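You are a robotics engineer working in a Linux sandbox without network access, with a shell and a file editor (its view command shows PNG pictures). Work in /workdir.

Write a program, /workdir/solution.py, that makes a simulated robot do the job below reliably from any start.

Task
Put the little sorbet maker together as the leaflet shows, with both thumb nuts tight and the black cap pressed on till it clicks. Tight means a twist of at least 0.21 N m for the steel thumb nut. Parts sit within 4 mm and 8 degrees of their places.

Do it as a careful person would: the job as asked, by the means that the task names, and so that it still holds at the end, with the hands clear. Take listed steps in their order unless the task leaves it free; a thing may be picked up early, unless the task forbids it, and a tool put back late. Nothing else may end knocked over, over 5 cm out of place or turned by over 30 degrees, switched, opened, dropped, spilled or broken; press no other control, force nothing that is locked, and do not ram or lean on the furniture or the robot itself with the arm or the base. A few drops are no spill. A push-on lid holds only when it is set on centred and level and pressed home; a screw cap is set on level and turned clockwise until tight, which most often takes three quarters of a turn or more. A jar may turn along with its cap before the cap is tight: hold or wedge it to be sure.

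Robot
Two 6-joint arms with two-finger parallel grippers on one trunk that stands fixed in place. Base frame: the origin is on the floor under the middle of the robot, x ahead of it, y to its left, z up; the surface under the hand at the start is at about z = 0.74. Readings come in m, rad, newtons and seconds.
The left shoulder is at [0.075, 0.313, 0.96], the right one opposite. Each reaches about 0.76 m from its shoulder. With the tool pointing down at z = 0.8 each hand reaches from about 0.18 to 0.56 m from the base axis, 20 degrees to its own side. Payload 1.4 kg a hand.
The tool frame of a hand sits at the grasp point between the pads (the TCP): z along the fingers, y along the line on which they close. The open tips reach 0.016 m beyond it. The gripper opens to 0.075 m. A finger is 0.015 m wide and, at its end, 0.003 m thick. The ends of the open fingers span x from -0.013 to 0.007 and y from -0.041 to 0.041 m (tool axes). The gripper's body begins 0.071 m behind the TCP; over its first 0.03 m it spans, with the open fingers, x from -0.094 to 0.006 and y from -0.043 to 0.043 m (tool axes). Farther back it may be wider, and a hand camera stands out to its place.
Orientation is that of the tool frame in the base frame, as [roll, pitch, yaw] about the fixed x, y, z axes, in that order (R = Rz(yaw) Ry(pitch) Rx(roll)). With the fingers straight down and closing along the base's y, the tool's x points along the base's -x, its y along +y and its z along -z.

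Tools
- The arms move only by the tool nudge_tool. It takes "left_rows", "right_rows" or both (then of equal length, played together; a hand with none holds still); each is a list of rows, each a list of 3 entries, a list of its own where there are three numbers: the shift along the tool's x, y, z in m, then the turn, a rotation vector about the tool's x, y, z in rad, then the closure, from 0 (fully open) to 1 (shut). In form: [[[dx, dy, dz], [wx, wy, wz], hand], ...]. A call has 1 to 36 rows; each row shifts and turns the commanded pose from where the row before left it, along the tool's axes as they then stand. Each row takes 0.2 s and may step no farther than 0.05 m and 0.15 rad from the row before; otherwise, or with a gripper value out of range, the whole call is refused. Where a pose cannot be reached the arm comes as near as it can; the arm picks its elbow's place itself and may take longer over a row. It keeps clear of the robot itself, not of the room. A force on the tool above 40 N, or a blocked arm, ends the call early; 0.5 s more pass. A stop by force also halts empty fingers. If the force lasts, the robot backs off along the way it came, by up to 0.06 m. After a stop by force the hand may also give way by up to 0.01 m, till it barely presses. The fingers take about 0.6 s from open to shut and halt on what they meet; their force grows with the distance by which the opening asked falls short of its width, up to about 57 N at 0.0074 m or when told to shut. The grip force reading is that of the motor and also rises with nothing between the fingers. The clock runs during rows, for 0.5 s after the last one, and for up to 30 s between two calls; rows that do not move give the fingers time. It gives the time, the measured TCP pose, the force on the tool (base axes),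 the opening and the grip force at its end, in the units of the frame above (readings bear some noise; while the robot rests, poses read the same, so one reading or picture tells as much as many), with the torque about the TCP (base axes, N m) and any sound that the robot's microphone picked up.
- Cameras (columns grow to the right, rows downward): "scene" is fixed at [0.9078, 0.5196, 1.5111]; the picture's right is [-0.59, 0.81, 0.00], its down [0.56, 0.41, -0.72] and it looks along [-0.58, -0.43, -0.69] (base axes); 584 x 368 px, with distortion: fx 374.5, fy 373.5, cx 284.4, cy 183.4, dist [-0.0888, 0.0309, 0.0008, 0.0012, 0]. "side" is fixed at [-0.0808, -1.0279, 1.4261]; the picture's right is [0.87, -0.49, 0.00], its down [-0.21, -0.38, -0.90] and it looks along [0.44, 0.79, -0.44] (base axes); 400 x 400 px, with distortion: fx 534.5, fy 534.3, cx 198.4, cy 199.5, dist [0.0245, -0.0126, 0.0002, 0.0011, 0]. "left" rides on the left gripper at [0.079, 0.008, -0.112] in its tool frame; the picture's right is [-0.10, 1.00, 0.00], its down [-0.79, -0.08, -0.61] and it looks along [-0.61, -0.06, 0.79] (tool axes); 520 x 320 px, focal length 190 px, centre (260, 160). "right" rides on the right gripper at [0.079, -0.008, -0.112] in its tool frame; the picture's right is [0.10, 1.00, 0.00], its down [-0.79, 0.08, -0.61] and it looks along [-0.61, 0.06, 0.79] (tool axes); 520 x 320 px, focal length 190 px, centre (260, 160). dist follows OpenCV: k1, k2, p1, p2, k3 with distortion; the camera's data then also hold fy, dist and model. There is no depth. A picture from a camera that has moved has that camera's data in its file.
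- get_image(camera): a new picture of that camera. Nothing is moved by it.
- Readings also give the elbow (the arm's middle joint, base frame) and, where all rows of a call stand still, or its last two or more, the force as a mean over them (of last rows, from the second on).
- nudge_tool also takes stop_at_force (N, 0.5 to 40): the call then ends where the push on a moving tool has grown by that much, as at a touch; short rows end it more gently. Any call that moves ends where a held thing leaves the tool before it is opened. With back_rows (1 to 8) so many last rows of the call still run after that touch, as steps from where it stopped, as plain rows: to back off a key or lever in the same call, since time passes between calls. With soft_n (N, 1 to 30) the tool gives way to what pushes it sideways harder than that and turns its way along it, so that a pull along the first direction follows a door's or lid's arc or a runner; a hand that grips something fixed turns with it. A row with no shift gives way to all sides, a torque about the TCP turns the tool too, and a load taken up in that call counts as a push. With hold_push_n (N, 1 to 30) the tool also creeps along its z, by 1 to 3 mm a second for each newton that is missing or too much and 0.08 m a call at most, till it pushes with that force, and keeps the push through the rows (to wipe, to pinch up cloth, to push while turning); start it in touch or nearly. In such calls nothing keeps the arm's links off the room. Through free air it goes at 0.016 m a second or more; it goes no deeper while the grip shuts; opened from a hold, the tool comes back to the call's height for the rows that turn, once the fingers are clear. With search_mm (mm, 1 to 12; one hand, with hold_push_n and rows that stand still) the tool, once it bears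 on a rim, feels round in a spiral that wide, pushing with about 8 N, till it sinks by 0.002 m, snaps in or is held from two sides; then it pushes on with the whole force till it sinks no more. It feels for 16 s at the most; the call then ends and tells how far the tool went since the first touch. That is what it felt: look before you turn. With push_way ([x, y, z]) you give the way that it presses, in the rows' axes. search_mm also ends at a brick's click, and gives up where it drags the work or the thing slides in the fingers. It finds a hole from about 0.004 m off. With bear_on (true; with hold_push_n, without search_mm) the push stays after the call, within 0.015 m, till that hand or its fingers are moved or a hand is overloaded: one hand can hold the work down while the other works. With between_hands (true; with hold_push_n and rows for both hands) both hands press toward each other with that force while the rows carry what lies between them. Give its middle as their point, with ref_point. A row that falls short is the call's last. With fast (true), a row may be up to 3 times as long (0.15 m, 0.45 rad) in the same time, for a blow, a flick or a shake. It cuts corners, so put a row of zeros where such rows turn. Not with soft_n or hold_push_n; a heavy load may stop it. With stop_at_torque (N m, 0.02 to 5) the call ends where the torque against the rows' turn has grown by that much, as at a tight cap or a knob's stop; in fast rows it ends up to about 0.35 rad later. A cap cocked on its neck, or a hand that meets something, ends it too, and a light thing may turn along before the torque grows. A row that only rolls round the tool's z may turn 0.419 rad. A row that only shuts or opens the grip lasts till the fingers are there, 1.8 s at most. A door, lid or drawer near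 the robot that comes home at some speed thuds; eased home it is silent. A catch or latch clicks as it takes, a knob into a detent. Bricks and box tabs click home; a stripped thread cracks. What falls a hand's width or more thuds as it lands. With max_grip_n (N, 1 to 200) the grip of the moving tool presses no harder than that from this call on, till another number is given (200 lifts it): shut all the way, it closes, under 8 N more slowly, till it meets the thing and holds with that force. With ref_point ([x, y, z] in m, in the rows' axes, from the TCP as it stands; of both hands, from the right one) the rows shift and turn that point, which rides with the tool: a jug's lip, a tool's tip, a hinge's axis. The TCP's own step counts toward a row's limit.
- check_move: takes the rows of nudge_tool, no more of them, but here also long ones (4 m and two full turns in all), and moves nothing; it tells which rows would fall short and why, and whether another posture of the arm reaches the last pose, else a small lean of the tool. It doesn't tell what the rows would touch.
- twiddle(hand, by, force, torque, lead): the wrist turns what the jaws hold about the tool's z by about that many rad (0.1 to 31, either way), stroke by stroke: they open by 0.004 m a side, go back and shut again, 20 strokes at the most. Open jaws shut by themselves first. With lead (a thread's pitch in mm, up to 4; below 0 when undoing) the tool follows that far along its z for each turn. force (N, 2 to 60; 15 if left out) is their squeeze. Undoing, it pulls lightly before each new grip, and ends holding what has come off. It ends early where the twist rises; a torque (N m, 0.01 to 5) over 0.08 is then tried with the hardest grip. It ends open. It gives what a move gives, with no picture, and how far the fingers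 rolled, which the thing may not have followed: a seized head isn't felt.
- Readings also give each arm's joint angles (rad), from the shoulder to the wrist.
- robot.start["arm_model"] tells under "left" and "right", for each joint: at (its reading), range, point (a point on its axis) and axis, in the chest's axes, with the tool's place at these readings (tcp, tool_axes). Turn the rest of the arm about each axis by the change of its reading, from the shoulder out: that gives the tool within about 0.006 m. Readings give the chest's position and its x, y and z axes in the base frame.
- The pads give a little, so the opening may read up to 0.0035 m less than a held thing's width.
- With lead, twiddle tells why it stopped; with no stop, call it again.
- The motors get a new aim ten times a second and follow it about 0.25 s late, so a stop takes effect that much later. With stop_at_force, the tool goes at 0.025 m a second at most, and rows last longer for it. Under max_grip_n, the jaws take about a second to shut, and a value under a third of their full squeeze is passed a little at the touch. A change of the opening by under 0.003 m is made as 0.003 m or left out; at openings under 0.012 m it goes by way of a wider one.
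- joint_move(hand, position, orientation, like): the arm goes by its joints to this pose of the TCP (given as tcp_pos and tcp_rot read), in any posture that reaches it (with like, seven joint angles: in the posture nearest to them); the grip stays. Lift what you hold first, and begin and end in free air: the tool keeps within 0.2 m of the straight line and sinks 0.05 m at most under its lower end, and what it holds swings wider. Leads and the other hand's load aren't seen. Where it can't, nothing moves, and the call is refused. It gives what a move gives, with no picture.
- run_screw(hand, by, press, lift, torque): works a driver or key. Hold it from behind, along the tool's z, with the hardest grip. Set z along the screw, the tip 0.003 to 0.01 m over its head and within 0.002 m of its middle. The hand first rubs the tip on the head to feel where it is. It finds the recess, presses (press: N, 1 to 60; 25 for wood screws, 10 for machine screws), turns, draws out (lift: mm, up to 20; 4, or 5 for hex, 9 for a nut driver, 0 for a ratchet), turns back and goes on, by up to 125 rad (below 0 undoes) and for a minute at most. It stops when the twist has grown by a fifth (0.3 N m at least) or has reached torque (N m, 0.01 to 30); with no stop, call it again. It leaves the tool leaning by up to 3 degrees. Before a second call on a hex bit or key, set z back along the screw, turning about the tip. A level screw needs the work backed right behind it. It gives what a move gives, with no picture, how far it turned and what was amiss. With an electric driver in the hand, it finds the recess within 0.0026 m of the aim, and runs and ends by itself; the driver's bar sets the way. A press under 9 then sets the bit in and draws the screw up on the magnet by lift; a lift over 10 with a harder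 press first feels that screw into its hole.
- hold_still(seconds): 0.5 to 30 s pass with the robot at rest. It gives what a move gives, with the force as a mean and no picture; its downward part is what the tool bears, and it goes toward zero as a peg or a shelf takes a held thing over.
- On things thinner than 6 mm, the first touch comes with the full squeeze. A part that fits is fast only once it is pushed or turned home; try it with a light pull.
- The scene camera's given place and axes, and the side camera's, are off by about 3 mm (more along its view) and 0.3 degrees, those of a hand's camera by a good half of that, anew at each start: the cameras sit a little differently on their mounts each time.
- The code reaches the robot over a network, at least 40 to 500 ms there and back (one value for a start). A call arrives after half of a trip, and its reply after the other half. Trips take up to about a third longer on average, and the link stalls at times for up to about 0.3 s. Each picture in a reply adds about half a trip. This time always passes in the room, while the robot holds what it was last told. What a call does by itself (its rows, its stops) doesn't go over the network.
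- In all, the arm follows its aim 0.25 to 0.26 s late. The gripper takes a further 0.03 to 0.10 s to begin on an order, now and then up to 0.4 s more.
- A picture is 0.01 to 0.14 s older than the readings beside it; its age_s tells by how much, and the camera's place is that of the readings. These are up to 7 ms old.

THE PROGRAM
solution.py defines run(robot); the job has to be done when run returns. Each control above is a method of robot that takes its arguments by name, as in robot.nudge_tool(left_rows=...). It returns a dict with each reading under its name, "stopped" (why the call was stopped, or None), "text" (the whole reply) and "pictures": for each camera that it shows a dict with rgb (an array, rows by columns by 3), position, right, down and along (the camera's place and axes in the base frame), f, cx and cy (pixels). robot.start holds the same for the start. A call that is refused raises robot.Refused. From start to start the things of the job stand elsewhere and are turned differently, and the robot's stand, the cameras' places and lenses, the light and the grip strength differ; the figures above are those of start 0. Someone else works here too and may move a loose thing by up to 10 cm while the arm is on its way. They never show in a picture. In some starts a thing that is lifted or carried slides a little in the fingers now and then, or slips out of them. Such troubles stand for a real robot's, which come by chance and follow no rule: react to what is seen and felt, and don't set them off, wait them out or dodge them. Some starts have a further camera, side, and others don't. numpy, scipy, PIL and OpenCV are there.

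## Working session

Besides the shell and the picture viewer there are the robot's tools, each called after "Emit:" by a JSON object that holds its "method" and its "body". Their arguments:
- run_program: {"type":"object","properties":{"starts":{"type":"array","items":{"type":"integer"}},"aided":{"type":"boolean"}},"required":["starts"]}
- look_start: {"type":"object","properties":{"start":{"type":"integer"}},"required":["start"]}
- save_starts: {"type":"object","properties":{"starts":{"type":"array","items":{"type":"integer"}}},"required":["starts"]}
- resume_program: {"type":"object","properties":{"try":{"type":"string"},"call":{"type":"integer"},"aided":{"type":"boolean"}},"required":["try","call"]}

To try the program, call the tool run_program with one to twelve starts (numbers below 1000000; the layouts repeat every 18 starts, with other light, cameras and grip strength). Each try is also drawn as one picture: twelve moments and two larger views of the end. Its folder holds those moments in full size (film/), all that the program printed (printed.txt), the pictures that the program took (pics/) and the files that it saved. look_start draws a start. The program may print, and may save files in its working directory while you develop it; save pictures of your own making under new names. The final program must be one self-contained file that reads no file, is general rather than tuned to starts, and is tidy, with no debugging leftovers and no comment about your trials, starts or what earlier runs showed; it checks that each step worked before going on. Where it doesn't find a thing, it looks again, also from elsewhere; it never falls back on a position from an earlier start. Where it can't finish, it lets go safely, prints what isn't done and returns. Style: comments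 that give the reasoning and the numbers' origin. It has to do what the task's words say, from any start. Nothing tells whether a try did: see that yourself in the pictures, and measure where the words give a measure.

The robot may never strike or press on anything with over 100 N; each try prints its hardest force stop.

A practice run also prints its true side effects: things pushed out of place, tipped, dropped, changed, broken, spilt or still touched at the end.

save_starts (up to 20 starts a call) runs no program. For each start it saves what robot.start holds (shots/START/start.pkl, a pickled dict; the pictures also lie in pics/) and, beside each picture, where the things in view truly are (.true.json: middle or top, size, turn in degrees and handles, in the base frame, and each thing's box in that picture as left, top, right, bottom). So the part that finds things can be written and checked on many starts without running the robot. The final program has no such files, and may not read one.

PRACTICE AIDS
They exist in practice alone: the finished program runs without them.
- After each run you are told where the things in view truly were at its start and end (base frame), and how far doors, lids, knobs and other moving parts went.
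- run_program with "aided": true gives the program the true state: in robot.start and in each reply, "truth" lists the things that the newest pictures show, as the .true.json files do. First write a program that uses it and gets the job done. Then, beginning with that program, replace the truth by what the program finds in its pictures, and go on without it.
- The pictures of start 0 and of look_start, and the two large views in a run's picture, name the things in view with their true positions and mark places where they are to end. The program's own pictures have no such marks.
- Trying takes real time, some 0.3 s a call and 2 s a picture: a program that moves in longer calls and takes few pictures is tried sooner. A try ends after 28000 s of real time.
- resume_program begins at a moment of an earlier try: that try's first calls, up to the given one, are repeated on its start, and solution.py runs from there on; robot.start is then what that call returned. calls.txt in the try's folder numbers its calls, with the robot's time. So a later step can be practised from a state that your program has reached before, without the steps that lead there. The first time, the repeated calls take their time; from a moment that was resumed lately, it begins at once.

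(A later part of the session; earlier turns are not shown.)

```bash
cd /workdir; ls; wc -l src/*.py
```

```text
L
__pycache__
ba0.py
base.py
build.sh
dev.py
devlib.py
drop.py
fit0.py
kin.py
mock.py
mont.py
pics
rec.py
runs
shots
solution.py
src
src_bak1
src_bak2
src_bak3
src_bak4
src_bak5
src_bak6
start0
sub.py
t1.py
t10.py
t2.py
t3.py
t4.py
t5.py
t6.py
t7.py
t8.py
t9.py
tmp
up.py
   121 src/a_math.py
    73 src/b_kin.py
   202 src/c_arm.py
   231 src/d_view.py
   215 src/e_shape.py
    88 src/f_parts.py
   246 src/g_fit.py
    87 src/h_find.py
   119 src/h_plan.py
   203 src/i_grasp.py
   313 src/j_scene.py
   753 src/k_job.py
  2651 total
```

```bash
cd /workdir; cat src/k_job.py
```

```text
# ----------------------------------------------------------------------------
# The job.
# ----------------------------------------------------------------------------
def fmt(v, k=1e3): return np.round(np.asarray(v) * k, 1).tolist()  #dbg
def record(*args): pass  #dbg


class Step:
    """How a part goes in (lengths in mm).

    It comes to rest with its origin at x and height in the pail's frame, and has play there. On the way down it
    passes entries: what it meets, at which height of that, and the play there if it is so little that it needs care.
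    """

    def __init__(self, text, shape, mass, height, play, entries, x=0, yaw=0.0):
        self.text, self.shape, self.mass, self.height, self.play = text, shape, mass, height * MM, play * MM
        self.entries = [(target, level * MM, room * MM) for target, level, room in entries]
        # It comes from 20 mm over its first entry, and over the pail's rim.
        self.top = (max(FLOOR[entries[0][0]] + entries[0][1], 145) + 20) * MM
        # All the right ways to sit; round parts and the nuts may come at any heading.
        self.keyed, self.pinned = shape in (DASHER, BRIDGE, CRANK), shape in (NUT, CAP)
        self.seats = upright(np.array([x, 0, height]) * MM, yaw) @ symmetries(PAIL if self.keyed else CAN)
        # The points of the part that have to be in line, in its own frame.
        self.probes = np.array([[x, 0, 0] for x in ((-STUD_X, STUD_X) if shape is BRIDGE else (0,))]) * MM


# A nut drops till its foot is at THREAD and then sinks by PITCH a turn, down to the bridge (mm).
THREAD, PITCH, BRIDGE_TOP = 191.5, 1.25, 184
# The leaflet's order. The masses are from how far the arm sags, the plays from the shapes.
FLOOR = {PAIL: 0, CAN: 15, DASHER: 18.5, CRANK: BRIDGE_TOP}
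STEPS = [Step("the can in the pail's ring", CAN, 0.28, FLOOR[CAN], 1.3, [(PAIL, 31, 1.3)]),
         Step("the dasher in the can", DASHER, 0.15, FLOOR[DASHER], 5, [(CAN, 135, 0)]),
         Step("the lid on the can", LID, 0.16, 144, 2.5,
              [(DASHER, 190, 0), (DASHER, 179, 0), (DASHER, 159, 0), (CAN, 136, 1.5)]),
         Step("the bridge on the studs", BRIDGE, 0.42, 172, 0.9,
              [(DASHER, 196, 0), (DASHER, 185, 0), (PAIL, STUD_TOP, 0.9), (DASHER, 165, 0)]),
         Step("the first nut tight", NUT, 0.05, THREAD, 0.2, [(PAIL, STUD_TOP, 0.6)], x=STUD_X),
         Step("the second nut tight", NUT, 0.05, THREAD, 0.2, [(PAIL, STUD_TOP, 0.6)], x=-STUD_X),
         Step("the crank on the shaft", CRANK, 0.1, BRIDGE_TOP, 2.5, [(DASHER, 196, 1.0), (DASHER, 185, 0)], yaw=90 * DEG),
         Step("the cap pressed on", CAP, 0.01, 205, 2.5, [(CRANK, 30, 0.8)])]
HOVER = 4.5 * MM
HUB = 9 * MM        # the crank sags on its square, so only the middle of its hub tells where the shaft is


class Fitting:
    """A held part on its way to its seat."""

    def __init__(self, scene, move, step):
        self.scene, self.arm, self.step, self.pail = scene, move.arm, step, scene.part(PAIL)
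        hand = inv(self.pail.pose) @ move.goal @ move.hand
        self.seat = min(step.seats, key=lambda seat: norm(difference(seat, hand @ self.arm.grip)))

    def at(self, shape, height):
        """The part's pose when its origin is at this height of the pail or of a thing in it."""
        target, pivot = self.scene.part(shape), HUB if shape is CRANK else height
        pose = self.pail.pose @ self.seat
        pose[:3, 3] = apply(target.pose, np.r_[self.seat[:2, 3], pivot]) + (height - pivot) * EZ
        if self.step.shape is CRANK:
            pose = pose @ spin(2, wrap(heading(target.pose) - heading(pose), 90 * DEG))
        return pose

    def hand(self, shape, height):
        return self.at(shape, height) @ inv(self.arm.grip)

    def above(self, shape, height):
        """How far the part's highest probe is above that."""
        probes = self.step.probes
        return (apply(self.arm.pose @ self.arm.grip, probes) - apply(self.at(shape, height), probes))[:, 2].max()

    def trim(self, shape, height, tolerance):
        """Set the wrist so that the shoulder alone will lower the probes onto an entry.

        A joint that moves stops anywhere within some mrad, but one at rest stays put. So only the joints that
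        have to are moved, again and again till the readings agree.
        """
        arm, probes = self.arm, self.step.probes
        joints, wanted = np.arange(3, 4 + len(probes)), apply(self.at(shape, height), probes)
        for _ in range(9):
            now = apply(arm.pose @ arm.grip, probes)
            J = np.array([jacobian(arm.frames, point)[:3] for point in now])
            over, lever = (now - wanted)[:, 2], J[:, 2, 1].mean()
            miss = (now - J[..., 1] * over.mean() / lever - wanted)[:, :2]
            print('    trim', fmt(miss), fmt(over))  #dbg
            levers = J[:, :2, joints].reshape(-1, len(joints))
            change = np.zeros(6)
            change[joints] = np.linalg.lstsq(levers, -miss.ravel(), rcond=None)[0]
            change[joints] *= np.abs(change[joints]) * np.abs(levers).max(0) > 0.4 * tolerance
            if norm(miss).max() < tolerance or not change.any():
                return
            change = np.clip(change, -0.04, 0.04)
            run_up = np.sign(change) * np.maximum(np.abs(change), 0.016)
            # The part must not come to lie on the entry meanwhile.
            lowest = (over + J[:, 2] @ change).min()
            change[1] = (HOVER - lowest) / lever * (lowest < 0.002)
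            arm.freeze()
            arm.run([arm.goal + change - run_up * share for share in (1, 1, 0.7, 0.4, 0.15, 0)])
            arm.bias += 0.2 * np.clip(arm.goal - arm.q, -0.01, 0.01) * (run_up != 0)

    def dip(self, shape, height):
        """Lower the part past an entry by the shoulder alone, which is about level with it; tells if it went in."""
        arm = self.arm
        arm.freeze()
        for drop in (self.above(shape, height) + 0.006, 0.004):
            turn = -drop / jacobian(arm.frames, (arm.pose @ arm.grip)[:3, 3])[2, 1]
            arm.run(np.linspace(arm.goal, arm.goal + turn * np.eye(6)[1], 5)[1:])
            print('  dip', shape.name, fmt(height), fmt(apply(arm.pose @ arm.grip, self.step.probes) - apply(self.at(shape, height), self.step.probes)), fmt(arm.force, 1))  #dbg
            # Friction holds a free part back by up to 3 mm; one that is stuck stays about level with the entry.
            if not -0.004 < self.above(shape, height) < -0.001:
                break
        return self.above(shape, height) < -0.0035

    def sink(self, shape, height):
        """Lower the part straight past an entry; tells if it went in."""
        for depth in (0.006, 0.009):
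            self.arm.run(self.arm.straight(self.hand(shape, height - depth), 0.004))
            print('  sink', shape.name, fmt(height), fmt(self.above(shape, height)))  #dbg
            if not -0.004 < self.above(shape, height) < -0.001:
                break
        return self.above(shape, height) < -0.0035

    def rub(self, shape, height):
        """Rub the part on an entry in a widening spiral, so that it drops in where it is nearly in line."""
        arm = self.arm
        # The arm gives 5 mm a newton sideways, so the part's own spiral is some millimetres narrower.
        rows = np.arange(1, 61)
        radius = np.interp(rows, [0, 6, 54, 60], [0, 0.002, 0.008, 0])
        # The crank also has to find the square of the shaft, which may have turned under the lid.
        twist = (0.4 * np.sin(0.21 * rows) if self.step.shape is CRANK else 0.02 * np.sin(0.47 * rows)) * np.minimum(radius / 0.004, 1)
        # Circling rolls the dasher round in the bridge, so the second half goes the other way.
        angle = 0.8 * np.abs(rows - 34)
        circles = shift(radius[:, None] * np.c_[np.cos(angle), np.sin(angle), 0 * rows])
        path = arm.within_reach(circles @ self.at(shape, height) @ spin(2, twist) @ inv(arm.grip), arm.play)
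        arm.run(path, np.outer(ramp(len(path), 3) * 2.5, -EZ))
        print('  rubbed', fmt(difference(arm.pose @ arm.grip, self.at(shape, height))))  #dbg

    def feel_for(self, shape, height):
        self.rub(shape, height)
        return self.sink(shape, height)

    def lower(self):
        """Lower the part, which is past all entries, onto its seat; tells if it got there."""
        height = self.step.height
        self.arm.run(self.arm.straight(self.hand(PAIL, height - 0.003), 0.004))
        print('  seat', fmt(difference(self.arm.pose @ self.arm.grip, self.at(PAIL, height))), fmt(self.arm.force, 1))  #dbg
        return self.above(PAIL, height) < 0.0035

    def on_pin(self):
        """Whether a nut or the cap is on its pin.

        The fingers hide too much of it to tell that by its height. But off the pin it follows a tug of 9 mm to
        either side more than half of the way, and on it only by its play.
        """
        arm, places = self.arm, []
        self.lower()
        arm.freeze()
        T = shift(0, 0, 2.5 * MM) @ arm.target
        for side in (1, -1):
            arm.run(arm.straight(T @ shift(0, 0.009 * side, 0), 0.004))
            places.append((inv(T) @ arm.pose @ arm.grip)[1, 3])
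        arm.run(arm.straight(T, 0.004))
        print('  tug', fmt(places), fmt(self.above(PAIL, self.step.height)))  #dbg
        return places[0] - places[1] < 0.0045 + self.step.play


class Strokes:
    """A hand round a nut on its stud. Angles count clockwise from the start of the hand's sweep."""
    GRIP = 32       # N; the fingers then slip round the nut at about 0.5 N m, before the pail would turn

    def __init__(self, move, doubt):
        self.move, self.arm, self.nut = move, move.arm, move.body
        self.doubt = doubt              # by how many turns the nut may be nearer to the bridge than counted
        self.hold = shift(-self.nut.position) @ self.nut.pose @ move.hand
        self.flats = move.sweep / 2 + np.arctan2(move.hand[1, 1], move.hand[0, 1])    # where the pads lie on flats
        self.offset = np.zeros(3)       # makes up for where the hand comes to rest between strokes
        self.loose = [0.1]              # torque readings while the nut runs freely; they are mostly the joints' friction

    @property
    def angle(self):
        return self.move.sweep / 2 - heading(self.arm.pose @ inv(self.hold))

    @property
    def to_go(self):
        """How many turns the nut is still above the bridge."""
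        return (self.nut.expected[2, 3] / MM - BRIDGE_TOP) / PITCH

    def hand(self, angle):
        return shift(self.nut.position + self.offset) @ spin(2, self.move.sweep / 2 - angle) @ self.hold

    def arc(self, end, pace):
        """The joint path round the nut; each gear takes up its play in the direction in which it is going."""
        hands = self.hand(np.linspace(self.angle, end, 2 + int(abs(end - self.angle) / pace)))
        return self.arm.within_reach(hands, np.clip(np.gradient(self.arm.solve(hands), axis=0) / 0.002, -1, 1))

    def count(self, turned):
        change = upright([0, 0, -PITCH * MM * min(turned / (2 * np.pi), self.to_go)], -turned)
        self.flats, self.nut.pose, self.nut.expected = self.flats + turned, self.nut.pose @ change, self.nut.expected @ change

    def regrip(self):
        """Open the fingers, turn back and close them on the first flats; a loose nut lines up with them."""
        arm, first = self.arm, max((self.flats + 20 * DEG) % FLAT - 20 * DEG, 0)
        for start in np.minimum((first + np.array([0, 45, 30, 15]) * DEG) % FLAT, self.move.sweep):
            back = self.arc(start, 0.14)
            stopped = arm.play_rows(arm.finger_rows(self.move.opening) + arm.rows([*back, back[-1]]) + arm.finger_rows(0),
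                                    max_grip_n=self.GRIP)
            miss = difference(self.hand(start), arm.pose)[:3] - self.offset
            print('   regrip', round(start / DEG), round(self.angle / DEG), fmt(miss), fmt(self.offset), arm.opening)  #dbg
            if stopped or not 0.022 < arm.opening < 0.031:
                self.nut.lost = True
                raise Trouble(f"the fingers closed to {arm.opening / MM:.0f} mm on a nut")
            # Along the closing line it is the nut that centres the hand.
            self.offset = np.clip(self.offset + 0.5 * (miss - miss @ arm.pose[:3, 1] * arm.pose[:3, 1]), -0.005, 0.005)
            if arm.opening < ON_FLATS:
                self.count(wrap(self.angle - self.flats, FLAT))
                return

    def turn(self, end):
        """Turn the nut on to this angle; tells if it is then tight. In its first turn it is pressed on with 2 N."""
        arm, path, start, opening = self.arm, self.arc(end, 0.11), self.angle, self.arm.opening
        first = self.to_go > (THREAD - BRIDGE_TOP) / PITCH - 0.9
        stopped = arm.follow(path, np.outer(ramp(len(path), 2) * 2 * first, -EZ))
        self.count(self.angle - start)
        print('   turn', round(start / DEG), round(self.angle / DEG), 'to go %.2f' % self.to_go, 'off', fmt(difference(arm.pose, self.hand(self.angle))[:3] + self.offset), 'tq', fmt(arm.torque), 'open', arm.opening, arm.reply[arm.side + '_grasp_force'])  #dbg
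        if stopped or arm.opening < 0.022:
            raise Trouble(f"the hand has come off a nut ({stopped})")
        # The torque reads true only at rest, and scatters by 0.05 N m even then; so it has to show well over the
        # 0.21 N m that is asked. A nut that prises the fingers apart has twice that.
        twist, prised = arm.torque[2] - np.median(self.loose), arm.opening > opening + 0.8 * MM
        if prised:
            self.doubt = np.inf
        elif twist < 0.15:
            self.loose.append(arm.torque[2])
        return twist > (0.2 if prised else 0.32)

    def run(self):
        """Run the nut down its 6 turns in whole strokes; where it may be about to seat, go on by 10 degrees at a time."""
        end = stroke_within(self.move.sweep)
        for _ in range(int((self.to_go + 3) * 2 * np.pi / end) + 3):
            self.regrip()
            stops = np.arange(end, self.angle + 4 * DEG, -10 * DEG)[::-1]
            free = (stops < self.angle + (self.to_go - self.doubt) * 2 * np.pi).sum()
            if any(self.turn(stop) for stop in stops[max(free - 1, 0):]):
                return
        raise Trouble("a nut does not get tight")


def overturned(body):
    """Whether a part lies so that no single move of the hand can stand it up."""
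    return tilt(body.pose) > (60 if body.shape is BRIDGE else 120) * DEG


class Job(Scene):
    def __init__(self, robot):
        super().__init__(robot)
        self.seated = {}    # for each step, the part that is in its place
        self.begun = set()  # the steps whose nut has been turned

    # ---- Taking and leaving parts ----
    def arrive(self, arm, T, up):
        """Come down on T from up above it."""
        path = arm.reach(line(shift(up) @ T, T, norm(up) / 4.5))
        # Joints that the way down hardly moves get a run-up of their own, or friction would leave them anywhere.
< truncated lines 263-466 >
...]
        return True

    # ---- Fitting a part ----
    def enter(self, fitting, shape, height, play):
        """Bring the held part past one entry; tells if that worked."""
        arm = fitting.arm
        if fitting.above(shape, height) > 0.025:
            arm.run(arm.straight(fitting.hand(shape, height + HOVER + 0.012)))
        if not play:
            if fitting.step.entries[0][:2] == (shape, height):
                self.arrive(arm, fitting.hand(shape, height + HOVER), 0.012 * EZ)
            return fitting.sink(shape, height) or fitting.feel_for(shape, height)
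        for _ in range(2):
            self.arrive(arm, fitting.hand(shape, height + HOVER), 0.012 * EZ)
            self.measure_held(arm)
            fitting.trim(shape, height, 0.5 * play)
            went_in = fitting.dip(shape, height) or fitting.feel_for(shape, height)
            if fitting.on_pin() if fitting.step.pinned else went_in:
                return True
        return False

    def seat(self, fitting):
        """Bring the held part through all entries onto its seat; tells if that worked."""
        if not all(self.enter(fitting, *entry) for entry in fitting.step.entries):
            return False
        if fitting.lower() or fitting.step.pinned:
            return True
        # It may only seem to be high, having slid in the fingers; or it may need a wiggle.
        self.measure_held(fitting.arm)
        if fitting.above(PAIL, fitting.step.height) > 0.0035:
            fitting.rub(PAIL, fitting.step.height)
        return fitting.lower()

    def place(self, move, step):
        """Carry the held part over its place, lower it into it, let go and check it."""
        arm, fitting = move.arm, Fitting(self, move, step)
        self.park(self.other(arm))
        self.approach(arm, arm.reach(fitting.hand(PAIL, step.top)), fitting.pail)
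        self.go(arm, arm.reach(fitting.hand(PAIL, step.top)))
        arm.resync()
        for _ in range(2):
            self.bring_observer(fitting)
            self.measure_held(arm)
            if self.seat(fitting):
                return self.check_seat(fitting, self.release(arm, move.width + SLACK))
            self.lift(arm, fitting.hand(PAIL, step.top))
        raise Trouble(f"the {step.shape.name} does not go in")

    def screw(self, step):
        """Run a nut down its stud and tighten it."""
        nut = self.seated[step]
        move = plan_strokes(self.arms, self.full_room, nut, nut.base.pose @ shift(*nut.expected[:2, 3], BRIDGE_TOP * MM))
        if not move.arm:
            raise DeadEnd("neither hand can turn a nut")
        self.reach_for(move)
        # After a trouble the count may rest on the nut's height in pictures, which is up to 3 turns off.
        arm, strokes = move.arm, Strokes(move, 3 if step in self.begun else 0.15)
        self.begun.add(step)
        strokes.run()
        arm.freeze()
        arm.play_rows(arm.rows([arm.goal] * 2) + arm.finger_rows(move.opening))
        arm.run(strokes.arc(move.sweep / 2, 0.14))
        arm.withdraw(hover_height(nut, arm.target) * EZ)
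        if strokes.to_go > 2.5:
            nut.lost = True
            raise Trouble("a nut is tight before it is down")
        nut.expected[2, 3] = BRIDGE_TOP * MM

    def snapped(self):
        return any(word in sound for arm in self.arms for sound in arm.sounds for word in ("snap", "click"))

    def press(self, cap):
        """Push the cap down with shut fingers, harder and harder, till it snaps on."""
        move = plan_press(self.arms, self.full_room, cap)
        if not move.arm:
            raise DeadEnd("neither hand can press on the cap")
        self.reach_for(move)
        arm, force = move.arm, 0
        arm.run(arm.straight(shift(0, 0, -0.006) @ arm.target, 0.002))
        arm.freeze()
        arm.load, touch = np.r_[fingertip(arm.pose), 0], arm.pose
        print('  touch', fmt(apply(arm.pose, arm.load[:3]) - apply(cap.pose, CAP.high * EZ)), move.bend, move.push)  #dbg
        # The arm's flex shifts the readings by 0.4 mm a newton; more than that is a slip.
        while (force < HARDEST_PRESS and arm.force[2] < 35 and not self.snapped()
               and norm(difference(arm.pose, touch)[:3]) < (6 + 0.45 * force) * MM):
            arm.run([arm.goal] * 4, np.outer(force + np.arange(1, 5), move.push))
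            force += 4
            print('  press', force, fmt(difference(arm.pose, touch)), fmt(arm.force, 1))  #dbg
        arm.run([arm.goal] * 6, np.outer(force * np.linspace(0.8, 0, 6), move.push))
        arm.withdraw(LIFT * EZ)
        if not self.snapped():
            cap.lost = True
            raise Trouble("the cap has not clicked")

    def square_up(self):
        """Tells if the crank is still square to the bridge after the work on the cap; if not, turns it back."""
        pail, crank = self.part(PAIL), self.part(CRANK)
        arm = min(self.arms, key=lambda arm: norm(arm.pose[:3, 3] - crank.position))
        self.park(self.other(arm))
        views = self.lookouts(arm, apply(crank.pose, CRANK.middle), self.room(arm), 40)
        for view in best_views(views, crank, self.but(crank), 1):
            self.travel(arm, view.q)
        views = [self.look(arm)]
        self.sighted(views, pail)

        def turned(angle):
            return shift(crank.position) @ spin(2, angle) @ shift(-crank.position) @ crank.pose

        crank.pose, _ = search(views, CRANK, turned(np.arange(-30, 31, 1.5) * DEG), grid([0.002, 0.002, 0], MM), self.but(crank))
        self.sighted(views, crank)
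        crank.expected, off = inv(pail.pose) @ crank.pose, wrap(heading(crank.pose) - heading(pail.pose), 90 * DEG)
        print('  crank off', round(off / DEG, 1))  #dbg
        # At 4 degrees the crank's middle is half of the allowed 4 mm off.
        if abs(off) < 4 * DEG:
            return True
        knob = [pinch for pinch in holds(CRANK) if pinch[0] == 22 * MM]
        move = plan_move(self.arms, self.full_room, crank, knob, LIFT, turned(np.array([-off])), LIFT, 0.0)
        if not move.arm:
            raise DeadEnd("neither hand can turn the crank square")
        self.reach_for(move)
        arm = move.arm
        arm.play_rows(arm.finger_rows(0), max_grip_n=10)
        arm.run(arm.within_reach(turned(np.linspace(0, -off, 6)) @ move.hand, arm.play))
        arm.freeze()
        arm.play_rows(arm.rows([arm.goal]) + arm.finger_rows(move.opening))
        arm.withdraw(hover_height(crank, arm.target) * EZ)
        return False

    # ---- Choosing what to do next ----
    def lift_for(self, body, step):
        """How far a part has to be lifted; one that has caught in the pail must go back past all entries."""
        x, y, z = apply(inv(self.part(PAIL).pose), body.position)
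        return max(LIFT, step.top - z) if np.hypot(x, y) < 0.075 or z > 0.1 else LIFT

    def move_to(self, body, step, goals, leeway, rise=LIFT):
        return plan_move(self.arms, self.full_room, body, holds(body.shape), self.lift_for(body, step), goals, rise, leeway)

    def spots(self, body, lean, count):
        return itertools.islice(free_spots(body.shape, lean, self.part(BENCH), self.but(body)), count)

    def stops(self, body, last):
        """Lists of poses in which to set a part down on its way: standing, or still lying but turned."""
        if last:
            yield from self.spots(body, standing(body.shape), 14)
        if tilt(body.pose) > 10 * DEG:
            # The hand can stand a part up if that tips its top away from the shoulder.
            for poses in self.spots(body, body.pose, 14):
                shoulder = min(SHOULDER.values(), key=lambda shoulder: norm(shoulder - poses[0, :3, 3]))
                toward = unit(poses[:, :2, 2]) @ unit((shoulder - poses[0, :3, 3])[:2]) > np.cos(20 * DEG)
                if toward.any():
                    yield poses[toward]

    def tip_over(self, body, step):
        """A move that tips a part so far that it falls on its next side; failing that, one to a handier spot."""
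        # Over the table the hand can tip by 90 degrees at most; a nut falls from 63 degrees on, the others sooner.
        leans = body.pose @ spin(0, np.array([80, 72, 0] if step.pinned else [50, -50, 35, -35, 0]) * DEG)
        moves = (self.move_to(body, step, poses, 3 * MM) for lean in leans for poses in self.spots(body, lean, 4))
        return next((move for move in moves if move.arm), Move())

    def first_move(self, body, step, detours, leeway=0.0):
        """The first move of the best way to the seat with so many stops on the table."""
        if overturned(body):
            return self.tip_over(body, step) if detours == 2 else Move()
        if not detours:
            return self.move_to(body, step, self.part(PAIL).pose @ step.seats, leeway, step.top - step.height)
        best, start, turns = Move(), body.pose, symmetries(body.shape)
        for poses in self.stops(body, last=detours == 1):
            while len(poses) and (move := self.move_to(body, step, poses, leeway)).arm:
                body.pose = move.goal
                cost, body.pose = move.cost + self.first_move(body, step, detours - 1).cost, start
                if cost < best.cost:
                    best = dataclasses.replace(move, cost=cost)
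                # Next, the headings that differ from this one by 30 degrees or more.
                poses = poses[(poses[:, :3, 0] @ (move.goal @ turns)[:, :3, 0].T).max(1) < np.cos(20 * DEG)]
            if best.arm:
                break
        return best

    def move_held(self, arm, goals, rise):
        """The best move to one of the goals with the hold that the arm has."""
        opening, hand = arm.opening + SLACK, inv(arm.grip)
        costs = setting_costs(self.full_room(arm, opening, [arm.held]), hand[None], goals, rise)[0]
        return Move(costs.min(), arm, arm.held, arm.opening, opening, hand, goals[costs.argmin()]) if costs.min() < np.inf else Move()

    def move_aside(self, arm):
        """A move that puts the held part on the table."""
        moves = (self.move_held(arm, poses, LIFT) for poses in self.spots(arm.held, standing(arm.held.shape), 30))
        return next((move for move in moves if move.arm), Move())

    def find_lost(self, step):
        """Look for the lost things that are in the way or are needed now; returns the parts at hand for the step."""
        if step in self.seated and self.seated[step].lost:
            body = self.seated.pop(step)
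            self.assembled.remove(body)
            body.base = None
        bodies = [body for body in self.things if body.shape is step.shape and body not in self.assembled]
        for body in self.things:
            if body.lost and (body.shape in TALL or body in bodies and step not in self.seated):
                self.locate(body)
        return bodies

    def advance(self, step, keep_hold):
        """Make one move toward the end of a step; tells if that is reached."""
        bodies = self.find_lost(step)
        for arm in self.arms:
            if arm.held:
                onward = self.move_held(arm, self.part(PAIL).pose @ step.seats, step.top - step.height)
                aside = Move() if keep_hold and onward.arm else self.move_aside(arm)
                if not (aside.arm or onward.arm):
                    raise DeadEnd(f"there is no room to set the {step.shape.name} down")
                self.set_down(aside) if aside.arm else self.place(onward, step)
                return False
        if step in self.seated or any(self.adopt(body, step) for body in bodies):
            if step.shape is NUT:
                self.screw(step)
            if step.shape is CAP and not self.snapped():
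                self.press(self.seated[step])
            return step.shape is not CAP or self.square_up()
        # The part goes straight to its seat if it can, else by way of the table; a tight squeeze comes last.
        for leeway, detours in itertools.product((0, 3 * MM), range(3)):
            move = min((self.first_move(body, step, detours, leeway) for body in bodies), key=lambda move: move.cost)
            if move.arm:
                break
        else:
            raise DeadEnd(f"no way was found to take the {step.shape.name}")
        falls = overturned(move.body)
        self.take(move, step)
        self.set_down(move) if detours else self.place(move, step)
        move.body.lost = falls
        return False

    def back_off(self):
        """After a trouble: open empty fingers, and raise the hands straight up out of the work."""
        for arm in self.arms:
            if arm.held and arm.opening < EMPTY:
                arm.held.pose = arm.pose @ arm.grip
                arm.held.lost, arm.held, arm.load = True, None, NO_LOAD
            arm.freeze()
            if not arm.held and arm.closure > 0.9:
                arm.play_rows(arm.rows([arm.goal]) + arm.finger_rows(arm.opening + SLACK))
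            room = self.room(arm)
            lowest = apply(arm.pose, room.hand[:, :3])[:, 2].min()
            path = arm.solve(line(arm.target, shift(0, 0, max(self.ceiling() + 0.01 - lowest, 0)) @ arm.target), arm.play)
            arm.follow(list(itertools.takewhile(lambda q: joint_room(q) > 0.02 and room.gap(q)[0] > -0.01, path)))

    def do(self, step):
        """Work at a step till it is done; after a trouble, go on from how things then are."""
        keep_hold, reason = False, f"the {step.shape.name} cannot be held right"
        for arm in self.arms:
            arm.sounds.clear()
        for _ in range(14):
            try:
                if self.advance(step, keep_hold):
                    return
            except Trouble as trouble:
                print("Trouble:", trouble, 't', max(a.reply['t'] for a in self.arms))  #dbg
                # If only the pail has moved, the hold on the part is as good as before.
                reason, keep_hold = trouble, self.part(PAIL).lost
                self.back_off()
        raise DeadEnd(reason)

    def finish(self):
        """Leave the work with the hands empty and clear of it."""
        for arm in sorted(self.arms, key=lambda arm: arm.held is None):
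            with contextlib.suppress(Trouble, self.robot.Refused):
                if arm.held and (move := self.move_aside(arm)).arm:
                    self.set_down(move)
            with contextlib.suppress(Trouble, self.robot.Refused):
                self.park(arm)


def run(robot):
    robot = Recorder(robot)  #dbg
    job, undone = Job(robot), list(STEPS)
    try:
        job.survey()
        checkpoint(job, 'survey')  #dbg
        while undone:
            job.do(undone[0])
            checkpoint(job, f'{8 - len(undone)}{undone[0].shape.name}')  #dbg
            undone.pop(0)
    except (Trouble, DeadEnd, robot.Refused) as reason:
        print(f"Stopped, as {reason}. Not done: {'; '.join(step.text for step in undone)}.")
    except Exception: print(_tb.format_exc())  #dbg
    if job.things:
        job.finish()
    final(job)  #dbg
```

```bash
cd /workdir; sed -n 255,470p src/k_job.py
```

```text
        self.seated = {}    # for each step, the part that is in its place
        self.begun = set()  # the steps whose nut has been turned

    # ---- Taking and leaving parts ----
    def arrive(self, arm, T, up):
        """Come down on T from up above it."""
        path = arm.reach(line(shift(up) @ T, T, norm(up) / 4.5))
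        # Joints that the way down hardly moves get a run-up of their own, or friction would leave them anywhere.
        travel = path[-1] - path[0]
        way = np.where(np.abs(travel) > 0.004, np.sign(travel), np.where(arm.way < 0, -1, 1))
        path -= np.outer(np.linspace(1, 0, len(path)), way * np.maximum(0.016 - np.abs(travel), 0))
        path[-1] = arm.solve(T, way)
        back = np.linspace(arm.goal, path[0], 2 + int(np.abs(path[0] - arm.goal).max() / 0.04))[1:]
        arm.run([*back, path[0], *path[1:-1], (path[-2] + 3 * path[-1]) / 4, path[-1]])
        print('   arrive', fmt(difference(arm.pose, T)), fmt(arm.q - arm.goal), fmt(arm.bias))  #dbg
        arm.learn()

    def reach_for(self, move):
        """Bring the fingers to a part, looking twice on the way that it is still there."""
        arm, body = move.arm, move.body
        print(body.shape.name, arm.side, round(move.cost, 1), 'width', fmt(move.width), 'pitch', round(np.arccos(-(body.pose @ move.hand)[2, 2]) / DEG), move.goal is not None and round(np.arccos(-(move.goal @ move.hand)[2, 2]) / DEG), 'sweep', round(move.sweep / DEG), 't', max(a.reply['t'] for a in self.arms))  #dbg
        self.park(self.other(arm))
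        arm.closure, arm.opening = 1 - move.opening / FULL_OPENING, max(arm.opening, move.opening)
        up, height = way_in(body.pose @ move.hand), hover_height(body, body.pose @ move.hand)

        def hand(over):
            return shift(up * over) @ body.pose @ move.hand

        far = self.approach(arm, arm.reach(hand(height)), body.base or body)
        self.go(arm, arm.reach(hand(height)))
        arm.resync()
        near, far.spread = self.look(arm), 2.5 * VIEW_SPREAD
        self.sighted([near], body.base or body)
        self.sighted([far, near], body)
        for _ in range(3):
            self.arrive(arm, hand(height - 0.016), up * 0.02)
            if norm(difference(arm.pose, arm.target)[:3]) < max(0.3 * (move.opening - move.width) - MM, 2 * MM):
                break
        arm.run(arm.straight(hand(0), 0.006))
        miss = difference(hand(0), arm.pose)[:3]
        if norm(miss) > 1.5 * MM:
            arm.run(arm.straight(shift(np.clip(0.7 * miss, -0.003, 0.003)) @ arm.target, 0.001))
        print('  at pick', fmt(miss), fmt(difference(arm.pose, hand(0))))  #dbg

    def take(self, move, step):
        """Close the fingers on a part and lift it."""
        arm, body = move.arm, move.body
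        self.reach_for(move)
        arm.play_rows(arm.finger_rows(0), max_grip_n=200)
        off = difference(inv(arm.pose) @ body.pose @ move.hand, np.eye(4))
        print('  closed', fmt(off), arm.opening, arm.reply[arm.side + '_grasp_force'])  #dbg
        if not max(move.width - 0.006, EMPTY) < arm.opening < move.width + 0.004:
            body.lost = True
            raise Trouble(f"the fingers closed to {arm.opening / MM:.0f} mm on the {body.shape.name}")
        # The pads centre and square the part, so only what the hand is off along them remains.
        grip = moved(np.eye(4), off * [1, 0, 1, 0, 1, 0]) @ inv(move.hand)
        if body.shape is NUT:
            grip = grip @ spin(2, wrap(np.arctan2(grip[1, 1], grip[1, 0]) + FLAT / 2 * (arm.opening > ON_FLATS), FLAT))
        arm.held, arm.grip, arm.first_grip = body, grip, grip
        arm.load = np.r_[apply(grip, body.shape.middle), step.mass]
        self.lift(arm, shift(0, 0, self.lift_for(body, step)) @ arm.target)

    def lift(self, arm, T):
        """Raise the hand straight to T; a part that does not come along with some newtons is let go."""
        arm.run(arm.straight(T, 0.006))
        print('  lifted', fmt(difference(arm.pose, T)), arm.opening, fmt(arm.force, 1))  #dbg
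        if arm.pose[2, 3] < T[2, 3] - 0.012:
            body = self.release(arm, arm.opening + SLACK)
            body.lost = True
            raise Trouble(f"the {body.shape.name} is stuck")

    def release(self, arm, opening):
        """Let go of the held part and raise the fingers clear of it; returns the part."""
        body = arm.held
        body.pose = arm.pose @ arm.grip
        arm.held, arm.load = None, NO_LOAD
        arm.freeze()
        arm.play_rows(arm.rows([arm.goal]) + arm.finger_rows(opening))
        arm.withdraw(way_in(arm.target) * hover_height(body, arm.target))
        return body

    def set_down(self, move):
        """Put the held part on the table."""
        arm, body = move.arm, move.body
        print('  set down', fmt(move.goal[:3, 3]), round(heading(move.goal) / DEG), round(tilt(move.goal) / DEG))  #dbg
        self.park(self.other(arm))
        self.travel(arm, arm.reach(shift(0, 0, LIFT) @ move.goal @ inv(arm.grip)))
        arm.run(arm.straight(shift(0, 0, -0.003) @ move.goal @ inv(arm.grip), 0.004))
        self.release(arm, move.opening)
        body.pose = move.goal
        self.sighted([self.look(arm)], body)

    # ---- Measuring a part against the pail, with both hands' cameras ----
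    def loosen(self, body, expected, spread):
        """The bodies for a fit: body, the pail about where it is, and its contents where they sit in it."""
        pail = self.part(PAIL)
        pail.expected, pail.spread = upright(pail.position, heading(pail.pose)), [0.002] * 3 + [0.003, 0.003, 0.01]
        body.expected, body.spread = expected, spread
        return [body, *self.assembled]

    def bring_observer(self, fitting):
        """Put the other hand's camera where it best tells how the held part lies to what it has to meet."""
        arm, step, observer = fitting.arm, fitting.step, self.other(fitting.arm)
        shape, height, _ = max(step.entries, key=lambda entry: entry[2])
        postures = [arm.reach(fitting.hand(*place)) for place in ((shape, height + HOVER), (PAIL, step.top), (PAIL, step.height))]
        others = self.but(arm.held, *self.assembled)
        own, hand = self.imagine(arm, postures[0]), arm_as_body(arm)
        own.blockers, hand.pose = [], own.tool
        bodies = self.loosen(Body(step.shape, own.tool @ arm.grip), own.tool @ arm.grip, [0.003] * 3 + [0.04] * 3)
        # How the probes shift against the target when the cameras and the bodies move; height matters less.
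        probes, target = apply(bodies[0].pose, step.probes), bodies.index(self.part(shape))
        J = np.zeros((len(probes), 2 + len(bodies), 3, 6))
        for k, sign in ((0, 1), (target, -1)):
            J[:, 2 + k] = [sign * carried(probe - bodies[k].position)[:3] * [[1], [1], [0.4]] for probe in probes]
        J = J.swapaxes(1, 2).reshape(3 * len(probes), -1)
        centre, room = probes.mean(0), self.room(observer, postures=[arm.q, *postures])
        options = [view for view in self.lookouts(observer, centre, room, 140, 0.45)
                   if unit(view.camera[:3, 3] - centre)[2] > 0.15][:60]
        if not options:
            raise Trouble(f"the {observer.side} hand finds no place to watch from")
        options[0].spread = LOOSE_VIEW
        known = prior_equations([own, options[0]], bodies, np.zeros((2, 6)))[0]
        index = np.r_[0:6, 12:len(known)]
        known[np.ix_(index, index)] += 0.03 * edge_equations([own], bodies, others, 1)[0]

        def doubt(view):
            view.blockers, H = [hand], known.copy()
            H[6:, 6:] += 0.03 * edge_equations([view], bodies, others, 1)[0]
            return np.trace(J @ np.linalg.solve(H, J.T))

        best = min(options, key=doubt)
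        print('  observer options', len(options), best.q.round(2), fmt(best.camera[:3, 3] - centre), fmt(np.sqrt(doubt(best) / len(probes))))  #dbg
        self.travel(observer, best.q)

    def watch(self, arm):
        """Pictures of the pail from both hands; the working hand's camera sets the frame."""
        own = self.look(arm)
        self.sighted([own], self.part(PAIL))
        side = self.look(self.other(arm))
        register(side, self.assembled, self.but(*self.assembled))
        return [own, side]

    def measure(self, views, body, expected, lean, guesses):
        """Fit a part together with the pail and its contents; returns the guess that fits clearly better, if any."""
        pail, others = self.part(PAIL), self.but(body, *self.assembled)
        views[1].spread = 2 * VIEW_SPREAD
        better = reconsider(views, body, guesses, self.assembled + others)
        if better is not None:
            body.pose = expected = better
        views[1].spread = LOOSE_VIEW
        bodies = self.loosen(body, expected, [0.002] * 3 + [lean] * 3)
        old = [b.pose for b in bodies]  #dbg
        cameras = fit(views, bodies, others, trust=0.1)
        for b, o in zip(bodies, old): print('  measured', b.shape.name, fmt(difference(b.pose, o)), round(b.score, 2), round(b.seen), fmt(difference(inv(pail.pose) @ b.pose, np.eye(4))) if b is not pail else (fmt(b.position), fmt(tilt(b.pose)), fmt(views[1].rest)), 'SWITCHED' * (b is body and better is not None)) if b.seen > 10 else 0  #dbg
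        record(views, bodies, others, cameras)  #dbg
        if pail.score < 0.38:
            pail.lost = True
            raise Trouble("the pail is not where it was")
        return better

    def measure_held(self, arm):
        """See how the part sits in the fingers, in which it may have slid."""
        views, body = self.watch(arm), arm.held
        tool = views[0].tool
        # A small part's lean hardly shows, so it is taken to change less.
        lean = 0.012 if body.shape in (NUT, CAP, LID) else 0.02
        # A long slide is followed up in several goes.
        for _ in range(3):
            slid = self.measure(views, body, tool @ arm.first_grip, lean, tool @ slides(body.shape) @ arm.grip)
            arm.grip = inv(tool) @ body.pose
            if slid is not None:
                arm.first_grip = inv(tool) @ slid
            if body.score > 0.65:
                break

    def check_seat(self, fitting, body):
        """See that a part that was let go sits right."""
        step, views = fitting.step, self.watch(fitting.arm)
        if step.pinned:
            body.pose = make_pose(fitting.at(PAIL, step.height)[:3, 3], body.pose[:3, :3])
        x, y, yaw = grid([step.play + MM] * 2 + [0.005 * (body.shape.folds > 0)], 0.5 * MM).T
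        guesses = shift(np.c_[x, y, 0 * x]) @ fitting.at(PAIL, step.height) @ spin(2, yaw * (30 if step.keyed else 100))
        self.measure(views, body, body.pose, 0.04, guesses)
        body.lost = body.score < 0.35
        if body.lost or not self.adopt(body, step):
            body.lost = body.score < 0.5 or step.pinned
            raise Trouble(f"the {body.shape.name} does not sit right")

    def adopt(self, body, step):
        """Tells if a part is in its seat; if so, it is from now on fitted as riding on the pail."""
        rest = inv(self.part(PAIL).pose) @ body.pose
        miss = min((difference(rest, seat) for seat in step.seats), key=lambda miss: norm(miss[3:]))
        off, lean = norm(miss[:2]), norm(miss[3:] * [1, 1, step.keyed])
        print('  adopt?', fmt(miss)) if off < 0.03 else 0  #dbg
        # What is round a pin cannot be off it, however it seems to sit. Another part that has caught on
        # something is 7 mm high at the least; the crank sags by 4 degrees.
        if not (off < 0.008 and -0.011 < miss[2] < 0.0045 and lean < 25 * DEG if step.pinned
                else off < step.play + 0.003 and abs(miss[2]) < 0.0035 and lean < 7.5 * DEG):
            return False
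        position = step.seats[0, :3, 3] + np.r_[miss[:2], 0] * step.play / max(off, step.play)
        if body.shape is NUT and miss[2] < -0.003:      # it has been screwed on already
            position[2] = max(rest[2, 3], BRIDGE_TOP * MM)
        body.expected = make_pose(position, rest[:3, :3]) if body.shape is CRANK else upright(position, heading(rest))
        lean = 0.015 if body.shape is CRANK else 0.002
        body.base, body.spread = self.part(PAIL), [0.3 * MM + 0.25 * step.play] * 2 + [0.4 * MM, lean, lean, 0.02]
        body.pose, self.seated[step] = body.base.pose @ body.expected, body
        self.assembled.append(body)
        # What goes over the dasher's shaft pulls it to within a millimetre of its own middle.
        if body.shape in (LID, BRIDGE, CRANK):
            dasher = self.part(DASHER)
            dasher.expected = upright(np.r_[apply(body.expected, HUB * EZ)[:2], FLOOR[DASHER] * MM], heading(dasher.expected))
            dasher.spread = [0.7 * MM] * 2 + dasher.spread[2:]
        return True

    # ---- Fitting a part ----
    def enter(self, fitting, shape, height, play):
```

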